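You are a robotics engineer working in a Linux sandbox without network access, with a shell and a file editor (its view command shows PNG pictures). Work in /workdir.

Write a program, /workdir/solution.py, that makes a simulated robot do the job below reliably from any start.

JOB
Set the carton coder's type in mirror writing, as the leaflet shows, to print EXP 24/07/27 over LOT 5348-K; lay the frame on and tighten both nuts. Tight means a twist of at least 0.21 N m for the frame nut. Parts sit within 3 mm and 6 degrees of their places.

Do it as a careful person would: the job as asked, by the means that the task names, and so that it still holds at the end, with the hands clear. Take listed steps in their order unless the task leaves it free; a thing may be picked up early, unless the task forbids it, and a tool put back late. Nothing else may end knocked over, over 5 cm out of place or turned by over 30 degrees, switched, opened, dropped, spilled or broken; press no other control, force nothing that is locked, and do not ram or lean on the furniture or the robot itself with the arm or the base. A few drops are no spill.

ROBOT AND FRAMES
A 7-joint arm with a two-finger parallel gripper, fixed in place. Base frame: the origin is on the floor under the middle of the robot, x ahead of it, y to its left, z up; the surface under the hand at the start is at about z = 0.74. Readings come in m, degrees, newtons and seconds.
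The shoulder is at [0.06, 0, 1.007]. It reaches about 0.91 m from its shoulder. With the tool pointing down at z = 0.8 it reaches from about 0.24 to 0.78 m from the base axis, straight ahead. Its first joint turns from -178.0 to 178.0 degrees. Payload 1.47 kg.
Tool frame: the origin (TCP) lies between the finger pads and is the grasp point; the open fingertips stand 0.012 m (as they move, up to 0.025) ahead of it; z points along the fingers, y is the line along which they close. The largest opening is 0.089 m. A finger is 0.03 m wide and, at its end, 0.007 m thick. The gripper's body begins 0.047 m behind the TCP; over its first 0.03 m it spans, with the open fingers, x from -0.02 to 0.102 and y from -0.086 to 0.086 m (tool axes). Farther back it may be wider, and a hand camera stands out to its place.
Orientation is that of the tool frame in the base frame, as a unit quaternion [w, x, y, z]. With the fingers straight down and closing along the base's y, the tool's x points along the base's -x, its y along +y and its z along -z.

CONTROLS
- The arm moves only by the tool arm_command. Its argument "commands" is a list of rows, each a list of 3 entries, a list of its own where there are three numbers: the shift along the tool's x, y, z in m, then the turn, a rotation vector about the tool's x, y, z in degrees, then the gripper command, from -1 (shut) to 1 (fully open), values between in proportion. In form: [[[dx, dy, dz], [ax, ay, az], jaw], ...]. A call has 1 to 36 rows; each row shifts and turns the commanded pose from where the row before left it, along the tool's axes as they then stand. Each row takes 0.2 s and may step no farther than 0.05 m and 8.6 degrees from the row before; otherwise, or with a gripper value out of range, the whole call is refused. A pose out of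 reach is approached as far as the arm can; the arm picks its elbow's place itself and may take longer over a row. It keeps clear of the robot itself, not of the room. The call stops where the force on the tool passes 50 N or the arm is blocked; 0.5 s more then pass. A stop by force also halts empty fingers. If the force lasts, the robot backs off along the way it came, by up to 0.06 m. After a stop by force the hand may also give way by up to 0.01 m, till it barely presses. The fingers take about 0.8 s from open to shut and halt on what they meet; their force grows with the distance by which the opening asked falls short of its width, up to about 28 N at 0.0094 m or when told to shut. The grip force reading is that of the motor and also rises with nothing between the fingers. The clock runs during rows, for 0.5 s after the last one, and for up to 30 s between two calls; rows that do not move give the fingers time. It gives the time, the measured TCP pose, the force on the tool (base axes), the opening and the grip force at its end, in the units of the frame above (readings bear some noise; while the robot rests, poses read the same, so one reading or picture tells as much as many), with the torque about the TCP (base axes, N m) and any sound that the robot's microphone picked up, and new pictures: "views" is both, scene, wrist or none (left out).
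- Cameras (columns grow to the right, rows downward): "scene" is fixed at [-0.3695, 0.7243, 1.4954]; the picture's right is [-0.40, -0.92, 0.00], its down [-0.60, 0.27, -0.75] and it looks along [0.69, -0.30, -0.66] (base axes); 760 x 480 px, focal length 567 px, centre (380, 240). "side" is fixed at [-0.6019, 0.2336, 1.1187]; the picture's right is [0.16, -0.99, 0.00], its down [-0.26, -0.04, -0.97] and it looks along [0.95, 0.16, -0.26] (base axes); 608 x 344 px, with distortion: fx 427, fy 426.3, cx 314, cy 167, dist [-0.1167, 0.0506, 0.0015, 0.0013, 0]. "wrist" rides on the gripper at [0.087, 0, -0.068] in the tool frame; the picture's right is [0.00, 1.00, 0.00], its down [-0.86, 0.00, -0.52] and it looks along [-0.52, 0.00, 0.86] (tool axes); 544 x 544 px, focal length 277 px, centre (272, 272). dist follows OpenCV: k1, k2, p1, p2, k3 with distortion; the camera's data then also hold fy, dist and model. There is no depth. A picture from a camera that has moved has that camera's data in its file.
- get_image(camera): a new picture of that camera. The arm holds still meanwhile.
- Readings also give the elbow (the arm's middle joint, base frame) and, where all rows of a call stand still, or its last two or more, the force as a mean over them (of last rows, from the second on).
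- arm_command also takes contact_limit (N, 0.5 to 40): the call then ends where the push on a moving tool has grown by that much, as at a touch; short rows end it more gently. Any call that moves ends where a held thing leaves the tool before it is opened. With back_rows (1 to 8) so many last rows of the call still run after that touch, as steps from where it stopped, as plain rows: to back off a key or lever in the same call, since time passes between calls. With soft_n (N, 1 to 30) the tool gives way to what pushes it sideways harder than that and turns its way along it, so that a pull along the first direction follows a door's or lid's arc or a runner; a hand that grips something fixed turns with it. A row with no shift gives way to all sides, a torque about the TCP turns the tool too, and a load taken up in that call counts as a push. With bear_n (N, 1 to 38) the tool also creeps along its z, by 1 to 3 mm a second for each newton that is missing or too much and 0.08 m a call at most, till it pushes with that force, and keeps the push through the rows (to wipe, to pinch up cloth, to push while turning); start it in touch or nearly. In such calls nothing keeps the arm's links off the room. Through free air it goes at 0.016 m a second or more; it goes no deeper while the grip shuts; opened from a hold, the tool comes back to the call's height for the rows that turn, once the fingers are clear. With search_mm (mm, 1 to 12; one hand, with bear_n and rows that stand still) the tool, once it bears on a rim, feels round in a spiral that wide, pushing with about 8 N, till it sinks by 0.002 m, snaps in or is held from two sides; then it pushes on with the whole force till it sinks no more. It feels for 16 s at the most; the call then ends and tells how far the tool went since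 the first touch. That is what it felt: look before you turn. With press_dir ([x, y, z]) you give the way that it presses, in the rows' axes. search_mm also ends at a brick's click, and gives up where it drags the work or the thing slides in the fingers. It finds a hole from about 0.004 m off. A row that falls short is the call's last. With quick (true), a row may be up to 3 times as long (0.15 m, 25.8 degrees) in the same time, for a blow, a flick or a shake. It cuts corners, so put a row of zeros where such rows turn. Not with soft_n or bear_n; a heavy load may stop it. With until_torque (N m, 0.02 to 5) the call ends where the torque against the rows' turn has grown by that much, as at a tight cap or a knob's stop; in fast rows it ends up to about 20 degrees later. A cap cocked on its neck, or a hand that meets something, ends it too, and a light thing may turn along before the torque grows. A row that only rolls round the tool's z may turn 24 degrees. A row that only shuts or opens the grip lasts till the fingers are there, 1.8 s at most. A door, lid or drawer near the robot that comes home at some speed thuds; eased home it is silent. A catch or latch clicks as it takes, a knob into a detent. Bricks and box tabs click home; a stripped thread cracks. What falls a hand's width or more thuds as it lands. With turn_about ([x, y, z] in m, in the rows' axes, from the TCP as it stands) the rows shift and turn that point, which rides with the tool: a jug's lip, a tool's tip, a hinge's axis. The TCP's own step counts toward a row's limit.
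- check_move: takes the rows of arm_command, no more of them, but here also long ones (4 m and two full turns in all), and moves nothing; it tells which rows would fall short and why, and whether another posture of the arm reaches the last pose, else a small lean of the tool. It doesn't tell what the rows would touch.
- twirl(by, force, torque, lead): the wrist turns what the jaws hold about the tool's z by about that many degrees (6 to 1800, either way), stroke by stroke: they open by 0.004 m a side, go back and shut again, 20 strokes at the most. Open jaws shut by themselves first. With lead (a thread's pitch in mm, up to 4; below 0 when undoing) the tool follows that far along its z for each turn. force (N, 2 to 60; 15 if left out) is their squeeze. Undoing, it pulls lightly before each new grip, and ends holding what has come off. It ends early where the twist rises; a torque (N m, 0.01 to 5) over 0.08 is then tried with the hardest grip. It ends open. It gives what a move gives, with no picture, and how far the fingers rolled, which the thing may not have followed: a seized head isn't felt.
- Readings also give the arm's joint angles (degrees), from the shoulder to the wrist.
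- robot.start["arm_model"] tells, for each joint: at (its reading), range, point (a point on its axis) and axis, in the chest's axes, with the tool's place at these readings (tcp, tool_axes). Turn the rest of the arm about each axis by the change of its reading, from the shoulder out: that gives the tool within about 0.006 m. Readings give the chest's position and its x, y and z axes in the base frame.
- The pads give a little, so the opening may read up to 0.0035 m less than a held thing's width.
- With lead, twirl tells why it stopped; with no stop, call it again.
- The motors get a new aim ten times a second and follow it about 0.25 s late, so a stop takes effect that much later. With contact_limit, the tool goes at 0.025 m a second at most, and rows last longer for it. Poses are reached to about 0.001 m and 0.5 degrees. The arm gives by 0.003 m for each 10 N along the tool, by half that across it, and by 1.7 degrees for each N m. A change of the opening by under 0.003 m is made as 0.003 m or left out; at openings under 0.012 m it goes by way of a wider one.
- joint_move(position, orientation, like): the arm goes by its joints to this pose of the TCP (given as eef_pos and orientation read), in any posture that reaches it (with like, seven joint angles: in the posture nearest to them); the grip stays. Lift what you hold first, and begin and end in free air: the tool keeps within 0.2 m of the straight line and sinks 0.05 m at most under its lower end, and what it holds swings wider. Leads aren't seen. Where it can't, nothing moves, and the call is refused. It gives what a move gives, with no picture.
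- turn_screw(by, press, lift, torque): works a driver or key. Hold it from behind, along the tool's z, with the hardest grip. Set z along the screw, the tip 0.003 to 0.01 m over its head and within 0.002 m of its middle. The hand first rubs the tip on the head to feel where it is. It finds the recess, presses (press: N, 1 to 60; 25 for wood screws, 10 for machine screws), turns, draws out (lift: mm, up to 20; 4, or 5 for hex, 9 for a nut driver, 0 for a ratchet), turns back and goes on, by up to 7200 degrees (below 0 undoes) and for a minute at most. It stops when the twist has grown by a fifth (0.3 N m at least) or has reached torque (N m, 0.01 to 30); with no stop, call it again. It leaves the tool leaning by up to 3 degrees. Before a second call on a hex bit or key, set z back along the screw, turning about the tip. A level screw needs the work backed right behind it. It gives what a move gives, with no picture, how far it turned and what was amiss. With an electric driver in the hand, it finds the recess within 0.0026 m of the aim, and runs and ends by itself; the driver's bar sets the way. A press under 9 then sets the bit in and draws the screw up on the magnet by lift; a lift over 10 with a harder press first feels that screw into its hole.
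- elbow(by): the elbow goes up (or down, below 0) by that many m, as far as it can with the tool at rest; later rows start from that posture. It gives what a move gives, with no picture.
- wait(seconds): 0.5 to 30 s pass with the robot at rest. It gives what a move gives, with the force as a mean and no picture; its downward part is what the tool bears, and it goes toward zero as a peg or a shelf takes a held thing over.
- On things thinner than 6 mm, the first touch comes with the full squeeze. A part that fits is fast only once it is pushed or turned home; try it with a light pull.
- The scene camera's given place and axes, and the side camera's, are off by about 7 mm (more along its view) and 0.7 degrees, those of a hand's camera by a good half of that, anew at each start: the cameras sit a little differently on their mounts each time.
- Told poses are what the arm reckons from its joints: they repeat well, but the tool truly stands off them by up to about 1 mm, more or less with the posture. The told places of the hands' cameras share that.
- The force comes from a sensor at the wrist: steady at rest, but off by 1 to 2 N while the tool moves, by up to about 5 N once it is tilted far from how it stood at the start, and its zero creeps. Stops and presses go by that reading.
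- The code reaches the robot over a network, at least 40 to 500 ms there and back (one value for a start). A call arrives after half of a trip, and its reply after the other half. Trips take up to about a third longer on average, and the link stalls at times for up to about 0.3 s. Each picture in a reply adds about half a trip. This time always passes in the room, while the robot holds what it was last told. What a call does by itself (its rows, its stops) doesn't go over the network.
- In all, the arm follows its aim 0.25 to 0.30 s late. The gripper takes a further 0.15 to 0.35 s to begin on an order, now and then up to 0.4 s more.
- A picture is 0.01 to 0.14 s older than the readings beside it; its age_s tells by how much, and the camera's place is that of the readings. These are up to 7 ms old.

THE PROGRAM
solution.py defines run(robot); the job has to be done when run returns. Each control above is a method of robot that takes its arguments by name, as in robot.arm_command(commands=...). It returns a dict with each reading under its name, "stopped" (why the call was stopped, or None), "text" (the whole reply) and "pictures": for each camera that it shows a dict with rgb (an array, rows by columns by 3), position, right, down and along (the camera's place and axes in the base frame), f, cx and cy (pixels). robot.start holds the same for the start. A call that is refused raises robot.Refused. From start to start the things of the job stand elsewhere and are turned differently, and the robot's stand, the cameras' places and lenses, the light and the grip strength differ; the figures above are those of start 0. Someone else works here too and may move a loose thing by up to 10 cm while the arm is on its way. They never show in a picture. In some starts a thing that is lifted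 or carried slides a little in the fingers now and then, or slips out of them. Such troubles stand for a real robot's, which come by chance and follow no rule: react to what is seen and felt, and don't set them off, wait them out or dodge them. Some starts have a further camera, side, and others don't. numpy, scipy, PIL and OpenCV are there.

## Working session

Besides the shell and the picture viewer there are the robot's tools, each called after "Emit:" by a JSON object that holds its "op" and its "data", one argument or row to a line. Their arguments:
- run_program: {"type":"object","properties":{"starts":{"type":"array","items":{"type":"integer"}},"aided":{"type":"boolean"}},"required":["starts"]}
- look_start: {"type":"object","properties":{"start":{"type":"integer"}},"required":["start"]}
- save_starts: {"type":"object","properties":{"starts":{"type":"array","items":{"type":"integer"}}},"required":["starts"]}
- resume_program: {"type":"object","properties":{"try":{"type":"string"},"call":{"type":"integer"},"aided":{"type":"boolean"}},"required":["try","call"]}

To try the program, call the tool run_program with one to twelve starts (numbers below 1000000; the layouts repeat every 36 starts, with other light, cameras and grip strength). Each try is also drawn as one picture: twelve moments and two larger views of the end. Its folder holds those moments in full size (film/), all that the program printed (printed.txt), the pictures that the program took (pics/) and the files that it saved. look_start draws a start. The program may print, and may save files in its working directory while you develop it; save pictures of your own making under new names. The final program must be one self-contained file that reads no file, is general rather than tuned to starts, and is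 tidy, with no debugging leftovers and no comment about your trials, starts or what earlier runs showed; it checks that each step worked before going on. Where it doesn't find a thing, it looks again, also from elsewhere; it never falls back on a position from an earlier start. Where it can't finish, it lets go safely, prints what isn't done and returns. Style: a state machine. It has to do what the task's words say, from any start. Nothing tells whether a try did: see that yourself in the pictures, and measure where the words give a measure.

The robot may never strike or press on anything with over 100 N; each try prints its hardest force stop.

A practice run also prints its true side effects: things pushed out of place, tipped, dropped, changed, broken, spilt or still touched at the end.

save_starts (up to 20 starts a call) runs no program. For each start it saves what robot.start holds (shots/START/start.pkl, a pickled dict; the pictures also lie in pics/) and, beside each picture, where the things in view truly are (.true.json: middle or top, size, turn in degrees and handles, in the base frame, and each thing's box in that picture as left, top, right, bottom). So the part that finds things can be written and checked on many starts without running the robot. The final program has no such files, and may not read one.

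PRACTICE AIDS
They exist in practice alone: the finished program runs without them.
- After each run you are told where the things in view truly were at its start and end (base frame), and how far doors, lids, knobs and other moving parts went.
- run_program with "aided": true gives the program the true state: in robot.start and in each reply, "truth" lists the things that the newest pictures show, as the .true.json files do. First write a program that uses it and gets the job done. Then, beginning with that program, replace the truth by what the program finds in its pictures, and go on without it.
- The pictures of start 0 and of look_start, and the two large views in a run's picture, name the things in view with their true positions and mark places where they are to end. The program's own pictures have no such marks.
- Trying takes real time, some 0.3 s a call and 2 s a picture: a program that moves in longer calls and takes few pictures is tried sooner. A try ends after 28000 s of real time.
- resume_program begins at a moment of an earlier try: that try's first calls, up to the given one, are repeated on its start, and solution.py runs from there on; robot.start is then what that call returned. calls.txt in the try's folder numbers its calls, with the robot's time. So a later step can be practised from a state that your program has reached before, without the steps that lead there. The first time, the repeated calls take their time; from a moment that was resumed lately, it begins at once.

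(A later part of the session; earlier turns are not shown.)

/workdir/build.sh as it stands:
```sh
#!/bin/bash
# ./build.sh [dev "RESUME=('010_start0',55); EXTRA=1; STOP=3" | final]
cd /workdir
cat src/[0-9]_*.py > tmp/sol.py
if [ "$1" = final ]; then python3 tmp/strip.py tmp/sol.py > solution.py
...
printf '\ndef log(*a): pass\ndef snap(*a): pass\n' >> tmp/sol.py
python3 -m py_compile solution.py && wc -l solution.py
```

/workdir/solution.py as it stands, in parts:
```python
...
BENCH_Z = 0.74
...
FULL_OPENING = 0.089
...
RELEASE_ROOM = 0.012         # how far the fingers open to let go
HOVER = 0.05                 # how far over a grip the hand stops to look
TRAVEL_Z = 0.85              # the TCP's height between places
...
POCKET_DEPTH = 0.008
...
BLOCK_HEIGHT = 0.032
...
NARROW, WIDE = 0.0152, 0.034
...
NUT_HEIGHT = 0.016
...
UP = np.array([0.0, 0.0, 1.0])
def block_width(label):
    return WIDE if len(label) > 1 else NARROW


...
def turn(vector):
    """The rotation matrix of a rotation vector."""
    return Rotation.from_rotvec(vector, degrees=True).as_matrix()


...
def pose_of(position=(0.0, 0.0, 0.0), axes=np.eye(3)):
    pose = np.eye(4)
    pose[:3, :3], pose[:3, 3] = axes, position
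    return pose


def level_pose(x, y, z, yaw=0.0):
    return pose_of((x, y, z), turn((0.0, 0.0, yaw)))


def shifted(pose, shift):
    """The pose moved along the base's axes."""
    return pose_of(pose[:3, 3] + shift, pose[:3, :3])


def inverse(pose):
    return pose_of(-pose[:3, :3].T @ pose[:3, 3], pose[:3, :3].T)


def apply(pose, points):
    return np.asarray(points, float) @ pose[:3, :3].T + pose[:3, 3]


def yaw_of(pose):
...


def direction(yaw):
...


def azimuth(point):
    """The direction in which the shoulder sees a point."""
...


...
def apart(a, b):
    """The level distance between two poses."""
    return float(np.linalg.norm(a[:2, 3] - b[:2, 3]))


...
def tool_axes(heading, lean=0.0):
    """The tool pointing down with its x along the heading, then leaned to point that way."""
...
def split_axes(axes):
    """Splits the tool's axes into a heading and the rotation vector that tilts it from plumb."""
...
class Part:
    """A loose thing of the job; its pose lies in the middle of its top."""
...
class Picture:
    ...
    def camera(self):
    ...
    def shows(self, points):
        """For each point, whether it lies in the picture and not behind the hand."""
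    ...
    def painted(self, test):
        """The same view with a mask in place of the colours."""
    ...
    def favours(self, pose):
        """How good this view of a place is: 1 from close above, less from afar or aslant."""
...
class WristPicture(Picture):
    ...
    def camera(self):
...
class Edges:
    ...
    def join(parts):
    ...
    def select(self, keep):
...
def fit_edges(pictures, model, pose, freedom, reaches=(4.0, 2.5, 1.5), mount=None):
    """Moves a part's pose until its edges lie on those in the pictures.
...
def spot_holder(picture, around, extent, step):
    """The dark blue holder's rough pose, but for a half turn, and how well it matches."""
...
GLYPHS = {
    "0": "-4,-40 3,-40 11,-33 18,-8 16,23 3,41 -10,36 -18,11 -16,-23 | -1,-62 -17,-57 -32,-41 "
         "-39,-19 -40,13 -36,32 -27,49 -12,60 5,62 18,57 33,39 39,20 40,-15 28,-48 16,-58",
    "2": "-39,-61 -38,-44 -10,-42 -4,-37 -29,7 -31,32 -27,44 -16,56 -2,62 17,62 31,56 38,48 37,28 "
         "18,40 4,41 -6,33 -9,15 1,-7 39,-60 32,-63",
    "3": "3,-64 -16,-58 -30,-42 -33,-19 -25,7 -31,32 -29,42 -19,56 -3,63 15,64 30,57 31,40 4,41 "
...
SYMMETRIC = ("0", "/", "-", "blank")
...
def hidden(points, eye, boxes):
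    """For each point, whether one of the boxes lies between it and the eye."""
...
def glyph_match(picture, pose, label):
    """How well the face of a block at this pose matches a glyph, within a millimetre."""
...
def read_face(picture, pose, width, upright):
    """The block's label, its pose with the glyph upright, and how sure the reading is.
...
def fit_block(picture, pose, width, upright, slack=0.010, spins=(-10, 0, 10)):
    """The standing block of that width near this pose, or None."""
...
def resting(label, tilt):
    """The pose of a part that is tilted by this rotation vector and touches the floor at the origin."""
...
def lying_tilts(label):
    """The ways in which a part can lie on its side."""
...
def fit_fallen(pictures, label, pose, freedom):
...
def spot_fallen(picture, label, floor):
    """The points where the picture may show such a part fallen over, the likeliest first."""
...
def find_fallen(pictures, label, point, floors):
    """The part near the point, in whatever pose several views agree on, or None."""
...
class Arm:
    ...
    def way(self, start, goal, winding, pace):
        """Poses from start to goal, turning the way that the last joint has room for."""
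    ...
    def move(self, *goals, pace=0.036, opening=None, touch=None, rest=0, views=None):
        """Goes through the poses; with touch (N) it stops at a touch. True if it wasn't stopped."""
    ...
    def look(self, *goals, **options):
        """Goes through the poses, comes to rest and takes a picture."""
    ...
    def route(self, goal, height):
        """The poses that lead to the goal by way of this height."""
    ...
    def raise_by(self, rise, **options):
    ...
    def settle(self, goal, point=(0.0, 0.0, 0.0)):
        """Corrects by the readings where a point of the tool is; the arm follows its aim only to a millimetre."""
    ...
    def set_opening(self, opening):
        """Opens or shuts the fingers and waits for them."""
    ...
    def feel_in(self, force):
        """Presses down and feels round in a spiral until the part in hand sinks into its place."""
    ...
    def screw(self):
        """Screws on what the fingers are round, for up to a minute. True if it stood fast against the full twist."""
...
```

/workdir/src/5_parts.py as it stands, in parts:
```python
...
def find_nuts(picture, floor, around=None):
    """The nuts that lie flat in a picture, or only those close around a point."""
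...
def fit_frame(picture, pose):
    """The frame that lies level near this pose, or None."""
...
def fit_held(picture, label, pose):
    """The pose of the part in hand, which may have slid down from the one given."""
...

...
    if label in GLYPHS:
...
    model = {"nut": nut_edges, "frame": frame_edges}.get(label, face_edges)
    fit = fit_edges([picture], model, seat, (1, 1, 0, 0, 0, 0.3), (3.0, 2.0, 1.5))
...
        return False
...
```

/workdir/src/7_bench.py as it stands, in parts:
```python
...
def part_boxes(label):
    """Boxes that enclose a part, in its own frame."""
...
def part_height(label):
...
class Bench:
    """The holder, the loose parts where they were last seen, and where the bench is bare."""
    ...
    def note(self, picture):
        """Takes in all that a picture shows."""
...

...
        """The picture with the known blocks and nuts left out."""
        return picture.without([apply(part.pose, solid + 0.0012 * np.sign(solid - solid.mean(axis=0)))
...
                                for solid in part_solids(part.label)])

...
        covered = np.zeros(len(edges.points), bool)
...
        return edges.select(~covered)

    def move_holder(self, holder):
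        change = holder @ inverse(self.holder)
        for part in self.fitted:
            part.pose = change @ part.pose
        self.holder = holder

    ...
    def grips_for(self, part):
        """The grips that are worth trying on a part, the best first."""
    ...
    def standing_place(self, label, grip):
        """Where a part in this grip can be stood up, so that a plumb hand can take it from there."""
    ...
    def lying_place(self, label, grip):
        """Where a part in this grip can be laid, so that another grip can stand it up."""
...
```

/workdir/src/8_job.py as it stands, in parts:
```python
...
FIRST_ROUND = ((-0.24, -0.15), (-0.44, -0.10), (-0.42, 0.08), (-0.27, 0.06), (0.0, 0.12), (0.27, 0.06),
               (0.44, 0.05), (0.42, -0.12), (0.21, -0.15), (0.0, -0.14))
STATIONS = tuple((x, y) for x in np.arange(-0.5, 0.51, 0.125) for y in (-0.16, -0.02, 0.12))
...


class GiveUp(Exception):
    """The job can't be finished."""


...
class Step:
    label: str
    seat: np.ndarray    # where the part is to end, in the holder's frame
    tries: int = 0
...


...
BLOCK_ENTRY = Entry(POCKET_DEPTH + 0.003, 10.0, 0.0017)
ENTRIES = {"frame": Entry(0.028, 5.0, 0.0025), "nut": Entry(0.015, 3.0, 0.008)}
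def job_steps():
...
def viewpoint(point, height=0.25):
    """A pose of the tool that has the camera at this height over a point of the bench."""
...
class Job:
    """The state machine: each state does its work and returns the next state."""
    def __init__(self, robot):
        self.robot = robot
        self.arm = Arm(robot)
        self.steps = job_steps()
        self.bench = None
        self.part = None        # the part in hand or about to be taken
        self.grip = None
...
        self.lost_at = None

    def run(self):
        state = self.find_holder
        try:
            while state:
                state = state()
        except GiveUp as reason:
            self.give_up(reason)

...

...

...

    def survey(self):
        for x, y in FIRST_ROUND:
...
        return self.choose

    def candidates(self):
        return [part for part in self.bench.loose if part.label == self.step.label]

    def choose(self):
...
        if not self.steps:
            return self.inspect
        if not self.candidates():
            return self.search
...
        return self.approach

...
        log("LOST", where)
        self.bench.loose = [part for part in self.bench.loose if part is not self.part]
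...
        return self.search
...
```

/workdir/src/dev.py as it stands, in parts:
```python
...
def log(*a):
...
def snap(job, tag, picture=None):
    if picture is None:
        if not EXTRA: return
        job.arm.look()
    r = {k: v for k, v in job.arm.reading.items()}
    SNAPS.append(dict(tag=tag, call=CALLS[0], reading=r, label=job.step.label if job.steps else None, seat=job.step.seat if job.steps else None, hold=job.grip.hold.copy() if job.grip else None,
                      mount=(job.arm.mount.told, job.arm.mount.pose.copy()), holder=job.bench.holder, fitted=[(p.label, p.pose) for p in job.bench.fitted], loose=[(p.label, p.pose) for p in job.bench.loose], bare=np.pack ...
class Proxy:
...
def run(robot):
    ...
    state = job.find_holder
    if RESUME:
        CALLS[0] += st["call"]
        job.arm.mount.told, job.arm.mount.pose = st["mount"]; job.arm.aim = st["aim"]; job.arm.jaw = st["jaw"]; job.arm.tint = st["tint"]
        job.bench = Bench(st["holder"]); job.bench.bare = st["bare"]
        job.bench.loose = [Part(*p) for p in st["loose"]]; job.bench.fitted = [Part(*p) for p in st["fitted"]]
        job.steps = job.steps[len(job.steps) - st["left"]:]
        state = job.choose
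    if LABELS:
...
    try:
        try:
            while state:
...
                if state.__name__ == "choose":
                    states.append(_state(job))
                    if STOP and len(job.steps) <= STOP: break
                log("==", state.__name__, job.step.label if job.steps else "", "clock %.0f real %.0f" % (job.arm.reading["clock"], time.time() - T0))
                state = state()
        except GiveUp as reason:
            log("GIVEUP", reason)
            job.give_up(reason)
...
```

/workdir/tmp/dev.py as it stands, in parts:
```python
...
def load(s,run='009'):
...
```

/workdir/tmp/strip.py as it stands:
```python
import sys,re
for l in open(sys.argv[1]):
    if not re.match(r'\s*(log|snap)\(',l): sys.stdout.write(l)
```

```bash
cd /workdir && python3 - <<'E'
p='src/8_job.py'; s=open(p).read()
a=s.index('    def look_over(self, x, y):')
s=s[:a]+'''    def follow_holder(self):
        """Finds the holder anew when it isn't where it was."""
        arm, old = self.arm, self.bench.holder
        rough, _ = spot_holder(self.look_over(old[:3, 3], 0.33), old[:3, 3], 0.3, 0.003)
        rough = max((rough, rough @ level_pose(0, 0, 0, 180)), key=lambda pose: pose[:3, 0] @ old[:3, 0])
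        pictures = [arm.look(rough @ pose_of((x, 0.0, 0.12), tool_axes(180.0))) for x in (-0.02, 0.09)]
        rough = fit_edges([p.painted(holder_blue) for p in pictures], holder_outline, rough,
                          (10, 10, 0, 0, 0, 3), (16.0, 8.0, 4.0)).pose
        fit = fit_edges(pictures, self.bench.holder_edges, rough, (3, 3, 0, 0, 0, 1), (3.0, 2.0, 1.5))
        log("NOTE follow", fit.share, inverse(old) @ fit.pose)
        if fit.share < 0.5:
            raise GiveUp("the holder was lost from view")
        self.bench.move_holder(fit.pose)

    def look_over(self, point, height=0.25):
        return self.arm.look(*self.arm.route(viewpoint(point, height), TRAVEL_Z))

    def survey(self):
        for x, y in FIRST_ROUND:
            self.bench.note(self.look_over(apply(self.bench.holder, (x, y, 0.0))))
        return self.choose

    def candidates(self):
        return [part for part in self.bench.loose if part.label == self.step.label]

    def choose(self):
        """Picks the part for the next step: one that has fallen, or else the nearest."""
        if not self.steps:
            return self.inspect
        if not self.candidates():
            return self.search
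        self.part = min(self.candidates(), key=lambda part: (part.upright, apart(part.pose, self.bench.holder)))
        return self.approach

    def lose(self, where=None):
        """Forgets the place of the present part, which has gone missing near a pose or has left the hand."""
        where = next(pose for pose in (where, self.arm.slipped_at, self.arm.pose) if pose is not None)
        log("LOST", where)
        self.bench.loose = [part for part in self.bench.loose if part is not self.part]
        self.part, self.grip, self.lost_at = None, None, where[:3, 3]
        return self.search

    def search(self):
        """Looks for the missing parts of the present kind, standing or fallen, first around where one was lost."""
        bench, label = self.bench, self.step.label
        wanted = sum(step.label == label for step in self.steps)
        origin = bench.holder[:3, 3] if self.lost_at is None else self.lost_at
        stations = sorted((apply(bench.holder, (x, y, 0.0)) for x, y in STATIONS),
                          key=lambda point: np.linalg.norm(point - origin))
        for point in [origin] + stations:
            picture = self.look_over(point)
            snap(self, "search", picture)
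            seat = bench.holder @ self.step.seat
            if label != "nut" and picture.favours(seat) > 0.3 and sits_in(picture, label, seat):
                return self.finish_step(seat)
            bench.note(picture)
            if len(self.candidates()) < wanted and label != "frame":
                spots = spot_fallen(bench.unknown_in(picture), label, bench.floor)
                bench.loose += islice(filter(None, map(self.examine, spots[:2])), 1)
            if len(self.candidates()) >= wanted:
                break
        if not self.candidates():
            raise GiveUp(f"the part '{label}' wasn't found")
        return self.choose

    def examine(self, point):
        """Looks from three sides at what may be a fallen part; gives that part or None."""
        above, aside = viewpoint(point, 0.2), 0.08 * direction(azimuth(point) + 90)
        pictures = []
        for shift in (0 * aside, aside, -aside):
            pictures.append(self.bench.unknown_in(self.arm.look(*self.arm.route(shifted(above, shift), TRAVEL_Z))))
            snap(self, "examine", pictures[-1])
        floor = self.bench.floor(pictures[0], point)
        floors = [floor]
        if floor > BENCH_Z + 0.015:
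            floors += [floor - POCKET_DEPTH, self.bench.holder[2, 3] + BLOCK_HEIGHT - POCKET_DEPTH]
        return find_fallen(pictures, self.step.label, point, floors)

    # ---- taking a part

    def refit(self, picture, part):
        """The part as this close picture shows it, or None."""
        if part.label == "frame":
            return fit_frame(picture, part.pose)
        if not part.upright:
            fit = fit_fallen([self.bench.unknown_in(picture, but=part)], part.label, part.pose, (0.5, 0.5, 0.5, 1, 1, 1))
            log("refit", fit.share, fit.count)
            return replace(part, pose=fit.pose) if fit.share > 0.5 else part
        if part.label == "nut":
            nuts = find_nuts(picture, lambda *_: part.pose[2, 3] - NUT_HEIGHT, part.pose[:3, 3])
            return min(nuts, key=lambda nut: apart(nut.pose, part.pose), default=None)
        return fit_block(picture, part.pose, block_width(part.label), yaw_of(part.pose))

    def approach(self):
        """Goes over the part and makes sure of its place and its kind."""
        arm, part, step = self.arm, self.part, self.step
        step.tries += 1
        if step.tries > MOST_TRIES:
            raise GiveUp(f"the part '{step.label}' couldn't be put in place")
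        grips = self.bench.grips_for(part)
        if not grips:
            raise GiveUp(f"there is no way to take hold of the part '{part.label}'")
        self.grip = grips[step.misses % len(grips)]
        picture = arm.look(*arm.route(shifted(part.pose @ self.grip.hold, UP * HOVER), TRAVEL_Z),
                           opening=self.grip.opening)
        seen = self.refit(picture, part)
        log("approach", part, seen, self.grip, len(grips))
        if seen is None or seen.label != part.label:
            snap(self, "missed", picture)
            step.misses += step.tries > 2
            return self.lose(part.pose)
        change = inverse(part.pose) @ seen.pose
        part.pose, part.trust = seen.pose, seen.trust
        if np.linalg.norm(change[:3, 3]) > 0.005 or abs(yaw_of(change)) > 6 and part.label != "nut":
            return self.approach
        return self.take

    def take(self):
        """Lowers the open hand round the part, shuts it and lifts."""
        arm, part, grip = self.arm, self.part, self.grip
        tool = part.pose @ grip.hold
        if arm.move(shifted(tool, UP * 0.035)) and arm.move(tool, pace=0.005, touch=6.0, rest=1):
            arm.set_opening(0.0)
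        log("shut", arm.opening, grip.width, inverse(tool) @ arm.pose)
        if not arm.holding or abs(arm.opening - grip.width) > 0.0035:
            log("NOTE miss", arm.reading["stopped"], arm.opening)
            arm.set_opening(grip.opening)
            arm.raise_by(HOVER)
            self.step.misses += 1
            return self.lose(part.pose)
        held = inverse(arm.pose) @ part.pose
        held[1, 3] = 0.0
        self.grip = replace(grip, hold=inverse(held), width=arm.opening)
        self.bench.loose.remove(part)
        self.taken_from = part.pose
        if arm.raise_by(0.02, pace=0.01):
            arm.raise_by(TRAVEL_Z - arm.aim[2, 3])
        if not arm.holding:
            return self.lose()
        return self.deliver if grip.direct else self.stand_aside

    def carry(self, place):
        """Brings the part in hand over a place, and takes a picture."""
        tool = place @ self.grip.hold
        return self.arm.look(*self.arm.route(shifted(tool, UP * (TRAVEL_Z - tool[2, 3])), TRAVEL_Z))

    def sits_in_hand(self, picture):
        """Measures how the part has slid in the fingers. False if it can't be made out."""
        expected = picture.tool @ inverse(self.grip.hold)
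        fit = fit_held(picture, self.part.label, expected)
        log("held", fit.share, inverse(expected) @ fit.pose)
        snap(self, "hover", picture)
        self.part.pose = expected
        if fit.share < {"nut": 0.3, "frame": 0.65}.get(self.part.label, 0.45):
            return False
        if self.part.label == "frame" or expected[2, 3] - fit.pose[2, 3] > 0.0012:
            self.part.pose = fit.pose
            self.grip.hold = inverse(fit.pose) @ picture.tool
        return True

    def height_over(self, place):
        return (self.arm.pose @ inverse(self.grip.hold))[2, 3] - place[2, 3]

    def lower(self, place, free, touch):
        """Lowers the part in hand towards a place until it touches; it is lined up at the height 'free' above."""
        arm, tool = self.arm, place @ self.grip.hold
        foot = apply(inverse(self.grip.hold), -UP * part_height(self.part.label))
        if arm.move(shifted(tool, UP * free), pace=0.005, touch=6.0, rest=1):
            arm.settle(shifted(tool, UP * free), foot)
            arm.raise_by(tool[2, 3] - arm.pose[2, 3] - touch * 0.0003 - 0.002, pace=0.002, touch=touch)
        log("lowered", self.height_over(place), bool(arm.reading["stopped"]), (apply(inverse(place) @ arm.pose, foot) * 1e3).round(1))

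    def release(self):
        """Opens the hand, rises and takes a picture."""
        self.arm.set_opening(min(self.grip.width + RELEASE_ROOM, FULL_OPENING))
        return self.arm.look(shifted(self.arm.aim, UP * HOVER))

    def put_down(self, place):
        """Puts the part in hand down on a free place. False if it left the hand on the way."""
        self.carry(place)
        if self.arm.holding:
            self.lower(place, 0.008, 4.0)
        if not self.arm.holding:
            return False
        snap(self, "down", self.release())
        return True

    def free_place(self):
        """A place for the part in hand: upright if that can be, else on its side."""
        if self.part.label == "frame":
            return self.taken_from
        place = self.bench.standing_place(self.part.label, self.grip)
        return self.bench.lying_place(self.part.label, self.grip) if place is None else place

    def stand_aside(self):
        """Puts the part in hand down where a better grip can take it."""
        place = self.free_place()
        log("place", place, self.grip)
        if place is None:
            raise GiveUp("there is no free place to put a part on")
        if not self.put_down(place):
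            return self.lose()
        self.part.pose = place
        if not self.part.upright:
            return self.lose(place)
        self.bench.loose.append(self.part)
        return self.approach

    # ---- putting parts in their places

    def holder_in(self, picture):
        """The holder's pose as a close picture with a block in hand shows it, or None."""
        model = partial(self.bench.holder_edges, held=self.part)
        fit = fit_edges([picture], model, self.bench.holder, (1, 1, 0.5, 0.05, 0.05, 0.2), (3.0, 2.0, 1.5))
        log("holder", fit.share, fit.count, inverse(self.bench.holder) @ fit.pose)
        if fit.share < 0.45:
            return None
        return fit.pose if fit.count > 60 else self.bench.holder

    def seat_on(self, holder):
        """The present step's seat; a part that is alike in several ways is turned to suit the hand."""
        seat = holder @ self.step.seat
        heading = split_axes(self.grip.hold)[0]
        if self.step.label == "nut":
            return seat @ level_pose(0, 0, 0, azimuth(seat[:3, 3]) - yaw_of(seat) - heading)
        return seat @ level_pose(0, 0, 0, 180 if self.step.label in SYMMETRIC and abs(heading) < 90 else 0)

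    def deliver(self):
        """Carries the part to its seat and lowers it in, feeling for the way where it catches."""
        arm, label = self.arm, self.step.label
        entry = ENTRIES.get(label, BLOCK_ENTRY)
        for _ in range(2):
            picture = self.carry(self.seat_on(self.bench.holder))
            if not arm.holding:
                return self.lose()
            if not self.sits_in_hand(picture):
                break
            holder = self.bench.holder if label in ENTRIES else self.holder_in(picture)
            if holder is None:
                self.follow_holder()
                continue
            seat = self.seat_on(holder)
            self.lower(seat, entry.free, entry.push)
            if arm.holding and self.height_over(seat) > entry.home:
                arm.feel_in(max(entry.push, 8.0))
                log("felt", self.height_over(seat), inverse(seat @ self.grip.hold) @ arm.pose)
            if not arm.holding:
                return self.lose()
            if self.height_over(seat) < entry.home + 0.0015:
                self.part.pose = seat
                return self.tighten if label == "nut" else self.let_go
        return self.stand_aside

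    def let_go(self):
        """Lets go of a block or of the frame, and checks that it sits in its seat."""
        picture = self.release()
        snap(self, "after", picture)
        if not sits_in(picture, self.step.label, self.part.pose):
            return self.lose(self.part.pose)
        return self.finish_step(self.part.pose)

    def tighten(self):
        """Runs the nut down its stud until, with a fresh grip, it stands fast against the full twist."""
        for _ in range(7):
            if self.arm.screw():
                log("tight", self.height_over(self.part.pose))
                if self.height_over(self.part.pose) > 0.003:
                    raise GiveUp("a nut binds before it is down")
                snap(self, "after", self.release())
                return self.finish_step(self.part.pose)
        raise GiveUp("a nut doesn't come tight")

    def finish_step(self, seat):
        self.bench.fitted.append(Part(self.steps.pop(0).label, seat, 1.0))
        self.part = self.grip = self.lost_at = None
        return self.choose

    # ---- ending

    def inspect(self):
        """Reads the finished work from above, and leaves the hand high over it."""
        doubts = self.bench.fitted
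        for x in (0.0, 0.07, -0.07):
            picture = self.look_over(apply(self.bench.holder, (x, 0.0, 0.0)))
            snap(self, "inspect", picture)
            doubts = [part for part in doubts if not sits_in(picture, part.label, part.pose)]
            if not doubts:
                print("Done: the type is set, the frame is on and both nuts are tight.")
                return
        print("All steps were made, but these parts weren't seen in place:", ", ".join(p.label for p in doubts))

    def give_up(self, reason):
        """Puts down what the hand holds, lifts it clear and tells what isn't done."""
        arm = self.arm
        if arm.holding:
            place = self.free_place()
            self.put_down(self.taken_from if place is None else place)
        arm.raise_by(max(TRAVEL_Z - arm.aim[2, 3], 0.0) + HOVER)
        print(f"Not finished: {reason}. Not in place:", ", ".join(step.label for step in self.steps))


def run(robot):
    Job(robot).run()
'''
s=s.replace('''    tries: int = 0
''','''    tries: int = 0
    misses: int = 0     # grips that came to nothing; the next try takes another
''')
s=s.replace("        self.lost_at = None\n\n    def run","        self.taken_from = None\n        self.lost_at = None\n\n    def run")
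s=s.replace("\n\nclass GiveUp","\nMOST_TRIES = 16\n\n\nclass GiveUp".replace("\nMOST","MOST",1),1)
open(p,'w').write(s)

p='src/7_bench.py'; s=open(p).read()
s=s.replace('''    def unknown_in(self, picture):''','''    def unknown_in(self, picture, but=None):''')
s=s.replace('''for part in self.fitted + self.loose if part.label != "frame"
''','''for part in self.fitted + self.loose if part.label != "frame" and part is not but
''')
s=s.replace('''    def move_holder(self, holder):''','''    def holder_edges(self, pose, picture, held=None):
        """The holder's edges that neither the set blocks nor a block in hand cover."""
        edges, eye = holder_edges(pose, picture), picture.camera[:3, 3]
        change = pose @ inverse(self.holder)
        covered = np.zeros(len(edges.points), bool)
        for part in self.fitted + ([held] if held else []):
            to_part = inverse(part.pose if part is held else change @ part.pose)
            grown = np.add(part_boxes(part.label), np.array([[-0.002], [0.002]]))
            covered |= hidden(apply(to_part @ pose, edges.points), apply(to_part, eye), grown)
        return edges.select(~covered)

    def move_holder(self, holder):''')
open(p,'w').write(s)

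p='src/5_parts.py'; s=open(p).read()
a=s.index('def seat_match')
s=s[:a]+'''def sits_in(picture, label, seat):
    """Whether a picture shows the part sitting in this seat."""
    if label in GLYPHS:
        log("sits", glyph_match(picture, seat, label), label)
        return picture.shows(seat[:3, 3])[0] and glyph_match(picture, seat, label) > 0.72
    model = {"nut": nut_edges, "frame": frame_edges}.get(label, face_edges)
    fit = fit_edges([picture], model, seat, (1, 1, 0, 0, 0, 0.3), (3.0, 2.0, 1.5))
    log("sits", fit.share, label, apart(fit.pose, seat))
    if label == "blank" and read_face(picture, seat, WIDE, 0.0)[0] != label:
        return False
    return fit.share > 0.45 and apart(fit.pose, seat) < 0.002
'''
open(p,'w').write(s)

p='src/dev.py'; s=open(p).read()
s=s.replace('''    try:
        try:
            while state:''','''    if LABELS:
        job.steps = [Step(l, [s for s in job_steps() if s.label == l][0].seat) for l in LABELS]
    drops = dict(DROPS); rng = np.random.default_rng(int(robot.start["pictures"]["wrist"]["rgb"].sum()) % 100000)
    try:
        try:
            while state:
                if state.__name__ == "deliver" and drops.get(job.step.label, 0):
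                    drops[job.step.label] -= 1
                    arm = job.arm; goal = job.seat_on(job.bench.holder) @ job.grip.hold; goal[2, 3] = TRAVEL_Z
                    poses, _ = arm.way(arm.aim, goal, arm.reading["joint angles"][6], 0.036)
                    k = int(rng.integers(len(poses) // 4, len(poses)))
                    arm.move(poses[k] @ pose_of(axes=turn((0, rng.choice([-30, 25, 35]), 0))))
                    arm.set_opening(0.045); log("NOTE drop", job.step.label, arm.pose)
                    state = job.lose()
                elif state.__name__ == "deliver" and LABELS and job.step.label == "nut":
                    job.put_down(job.taken_from); log("NOTE nut ok"); job.steps.pop(0); job.bench.loose.append(Part("nut", job.taken_from, .5)); state = job.choose
                if state.__name__ == "inspect" and LABELS: break''')
s=s.replace("fitted=[(p.label, p.pose) for p in job.bench.fitted], tint","fitted=[(p.label, p.pose) for p in job.bench.fitted], loose=[(p.label, p.pose) for p in job.bench.loose], bare=np.packbits(job.bench.bare), tint")
open(p,'w').write(s)
E
sed -i 's/RESUME=None; EXTRA=0; STOP=0/RESUME=None; EXTRA=0; STOP=0; DROPS={}; LABELS=None/' build.sh
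./build.sh dev "DROPS={'EXP':1,'2':1,'4':1,'nut':1}; LABELS=['EXP','2','4','nut']" && grep -n "MOST_TRIES" solution.py && cd tmp && cat > t7.py <<'E'
from dev import *
st=pickle.load(open('/workdir/runs/016_start40/states.pkl','rb'))[3]
b=Bench(st['holder']); b.bare=st['bare']; b.loose=[Part(*p) for p in st['loose']]; b.fitted=[Part(*p) for p in st['fitted']]
print([ (apply(inverse(b.holder),s[:3,3])*1e3).round().tolist() for s in b.spots()])
def g(x):
    h,t=split_axes(x); return 'l%.0f'%np.linalg.norm(t)
for label,tilts in (('/',lying_tilts('/')+[(180,0,0)]),('EXP',lying_tilts('/')+[(180,0,0)]),('nut',lying_tilts('nut'))):
  for tilt in tilts:
    out=[]; t=time.time()
    for x,y,z in ((-0.12,0.02,0),(0.0,-0.12,-0.02)):
      for yaw in (0,100,200,290):
        part=Part(label,b.holder@level_pose(x,y,z,yaw)@resting(label,tilt),0)
        G=b.grips_for(part)
        if not G: out.append('NONE'); continue
        p=b.standing_place(label,G[0]); k='up'
        if p is None: p=b.lying_place(label,G[0]); k='lie'
        out.append('%s>%s %s%.0f'%(g(part.pose@G[0].hold),g(p@G[0].hold),k,np.degrees(np.arccos(min(p[2,2],1)))))
    print(label,np.round(tilt),'|'.join(out),'t%.1f'%((time.time()-t)/8))
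E
python3 t7.py
```

```text
1954 solution.py
1454:MOST_TRIES = 16
1654:        if step.tries > MOST_TRIES:
[[-119.0, -33.0, 0.0], [119.0, -33.0, 0.0], [-119.0, 33.0, 0.0], [119.0, 33.0, 0.0], [465.0, -87.0, -20.0], [-39.0, -135.0, -20.0], [-48.0, -135.0, -20.0], [-54.0, -135.0, -20.0], [-36.0, -135.0, -20.0]]
/ [ 0. 90.  0.] l45>l40 up5|l0>l0 lie90|NONE|NONE|l45>l40 up5|l0>l0 lie90|l45>l40 up5|l45>l40 up5 t1.1
/ [99.  0.  0.] l6>l6 lie99|l47>l42 up10|NONE|l6>l6 lie99|l47>l42 up10|l47>l42 up10|l9>l9 lie99|l47>l42 up10 t1.6
/ [180   0   0] NONE|l45>l36 lie99|NONE|l45>l36 lie99|l45>l36 lie99|l45>l36 lie99|l45>l36 lie99|l45>l36 lie99 t6.2
EXP [ 0. 90.  0.] l45>l40 up5|l15>l49 up26|NONE|NONE|l45>l40 up5|l15>l49 up26|l45>l40 up5|l45>l40 up5 t0.2
EXP [99.  0.  0.] l6>l6 lie99|l47>l42 up10|NONE|l6>l6 lie99|l47>l42 up10|l47>l42 up10|l9>l9 lie99|l47>l42 up10 t1.9
EXP [180   0   0] NONE|NONE|NONE|NONE|NONE|NONE|NONE|NONE t10.7
nut [ 0. 90.  0.] l30>l34 up26|l0>l0 lie90|NONE|NONE|l30>l34 up26|l0>l0 lie90|l30>l34 up26|l30>l34 up26 t0.6
```

```bash
cd /workdir && ls && cat build.sh && wc -l src/*
```

```text
__pycache__
build.sh
pics
runs
shots
solution.py
src
start0
tmp
#!/bin/bash
# ./build.sh [dev "RESUME=('010_start0',55); EXTRA=1; STOP=3" | final]
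cd /workdir
cat src/[0-9]_*.py > tmp/sol.py
if [ "$1" = final ]; then python3 tmp/strip.py tmp/sol.py > solution.py
else (cat tmp/sol.py src/${1:-dev}.py; echo "RESUME=None; EXTRA=0; STOP=0; DROPS={}; LABELS=None"; echo "$2") > solution.py; fi
printf '\ndef log(*a): pass\ndef snap(*a): pass\n' >> tmp/sol.py
python3 -m py_compile solution.py && wc -l solution.py
  183 src/1_base.py
  352 src/2_picture.py
   74 src/3_holder.py
  186 src/4_blocks.py
  136 src/5_parts.py
   79 src/5_tumbled.py
  151 src/6_arm.py
  283 src/7_bench.py
  415 src/8_job.py
   36 src/collect.py
   93 src/dev.py
   20 src/exp1.py
   21 src/exp2.py
 2029 total
```

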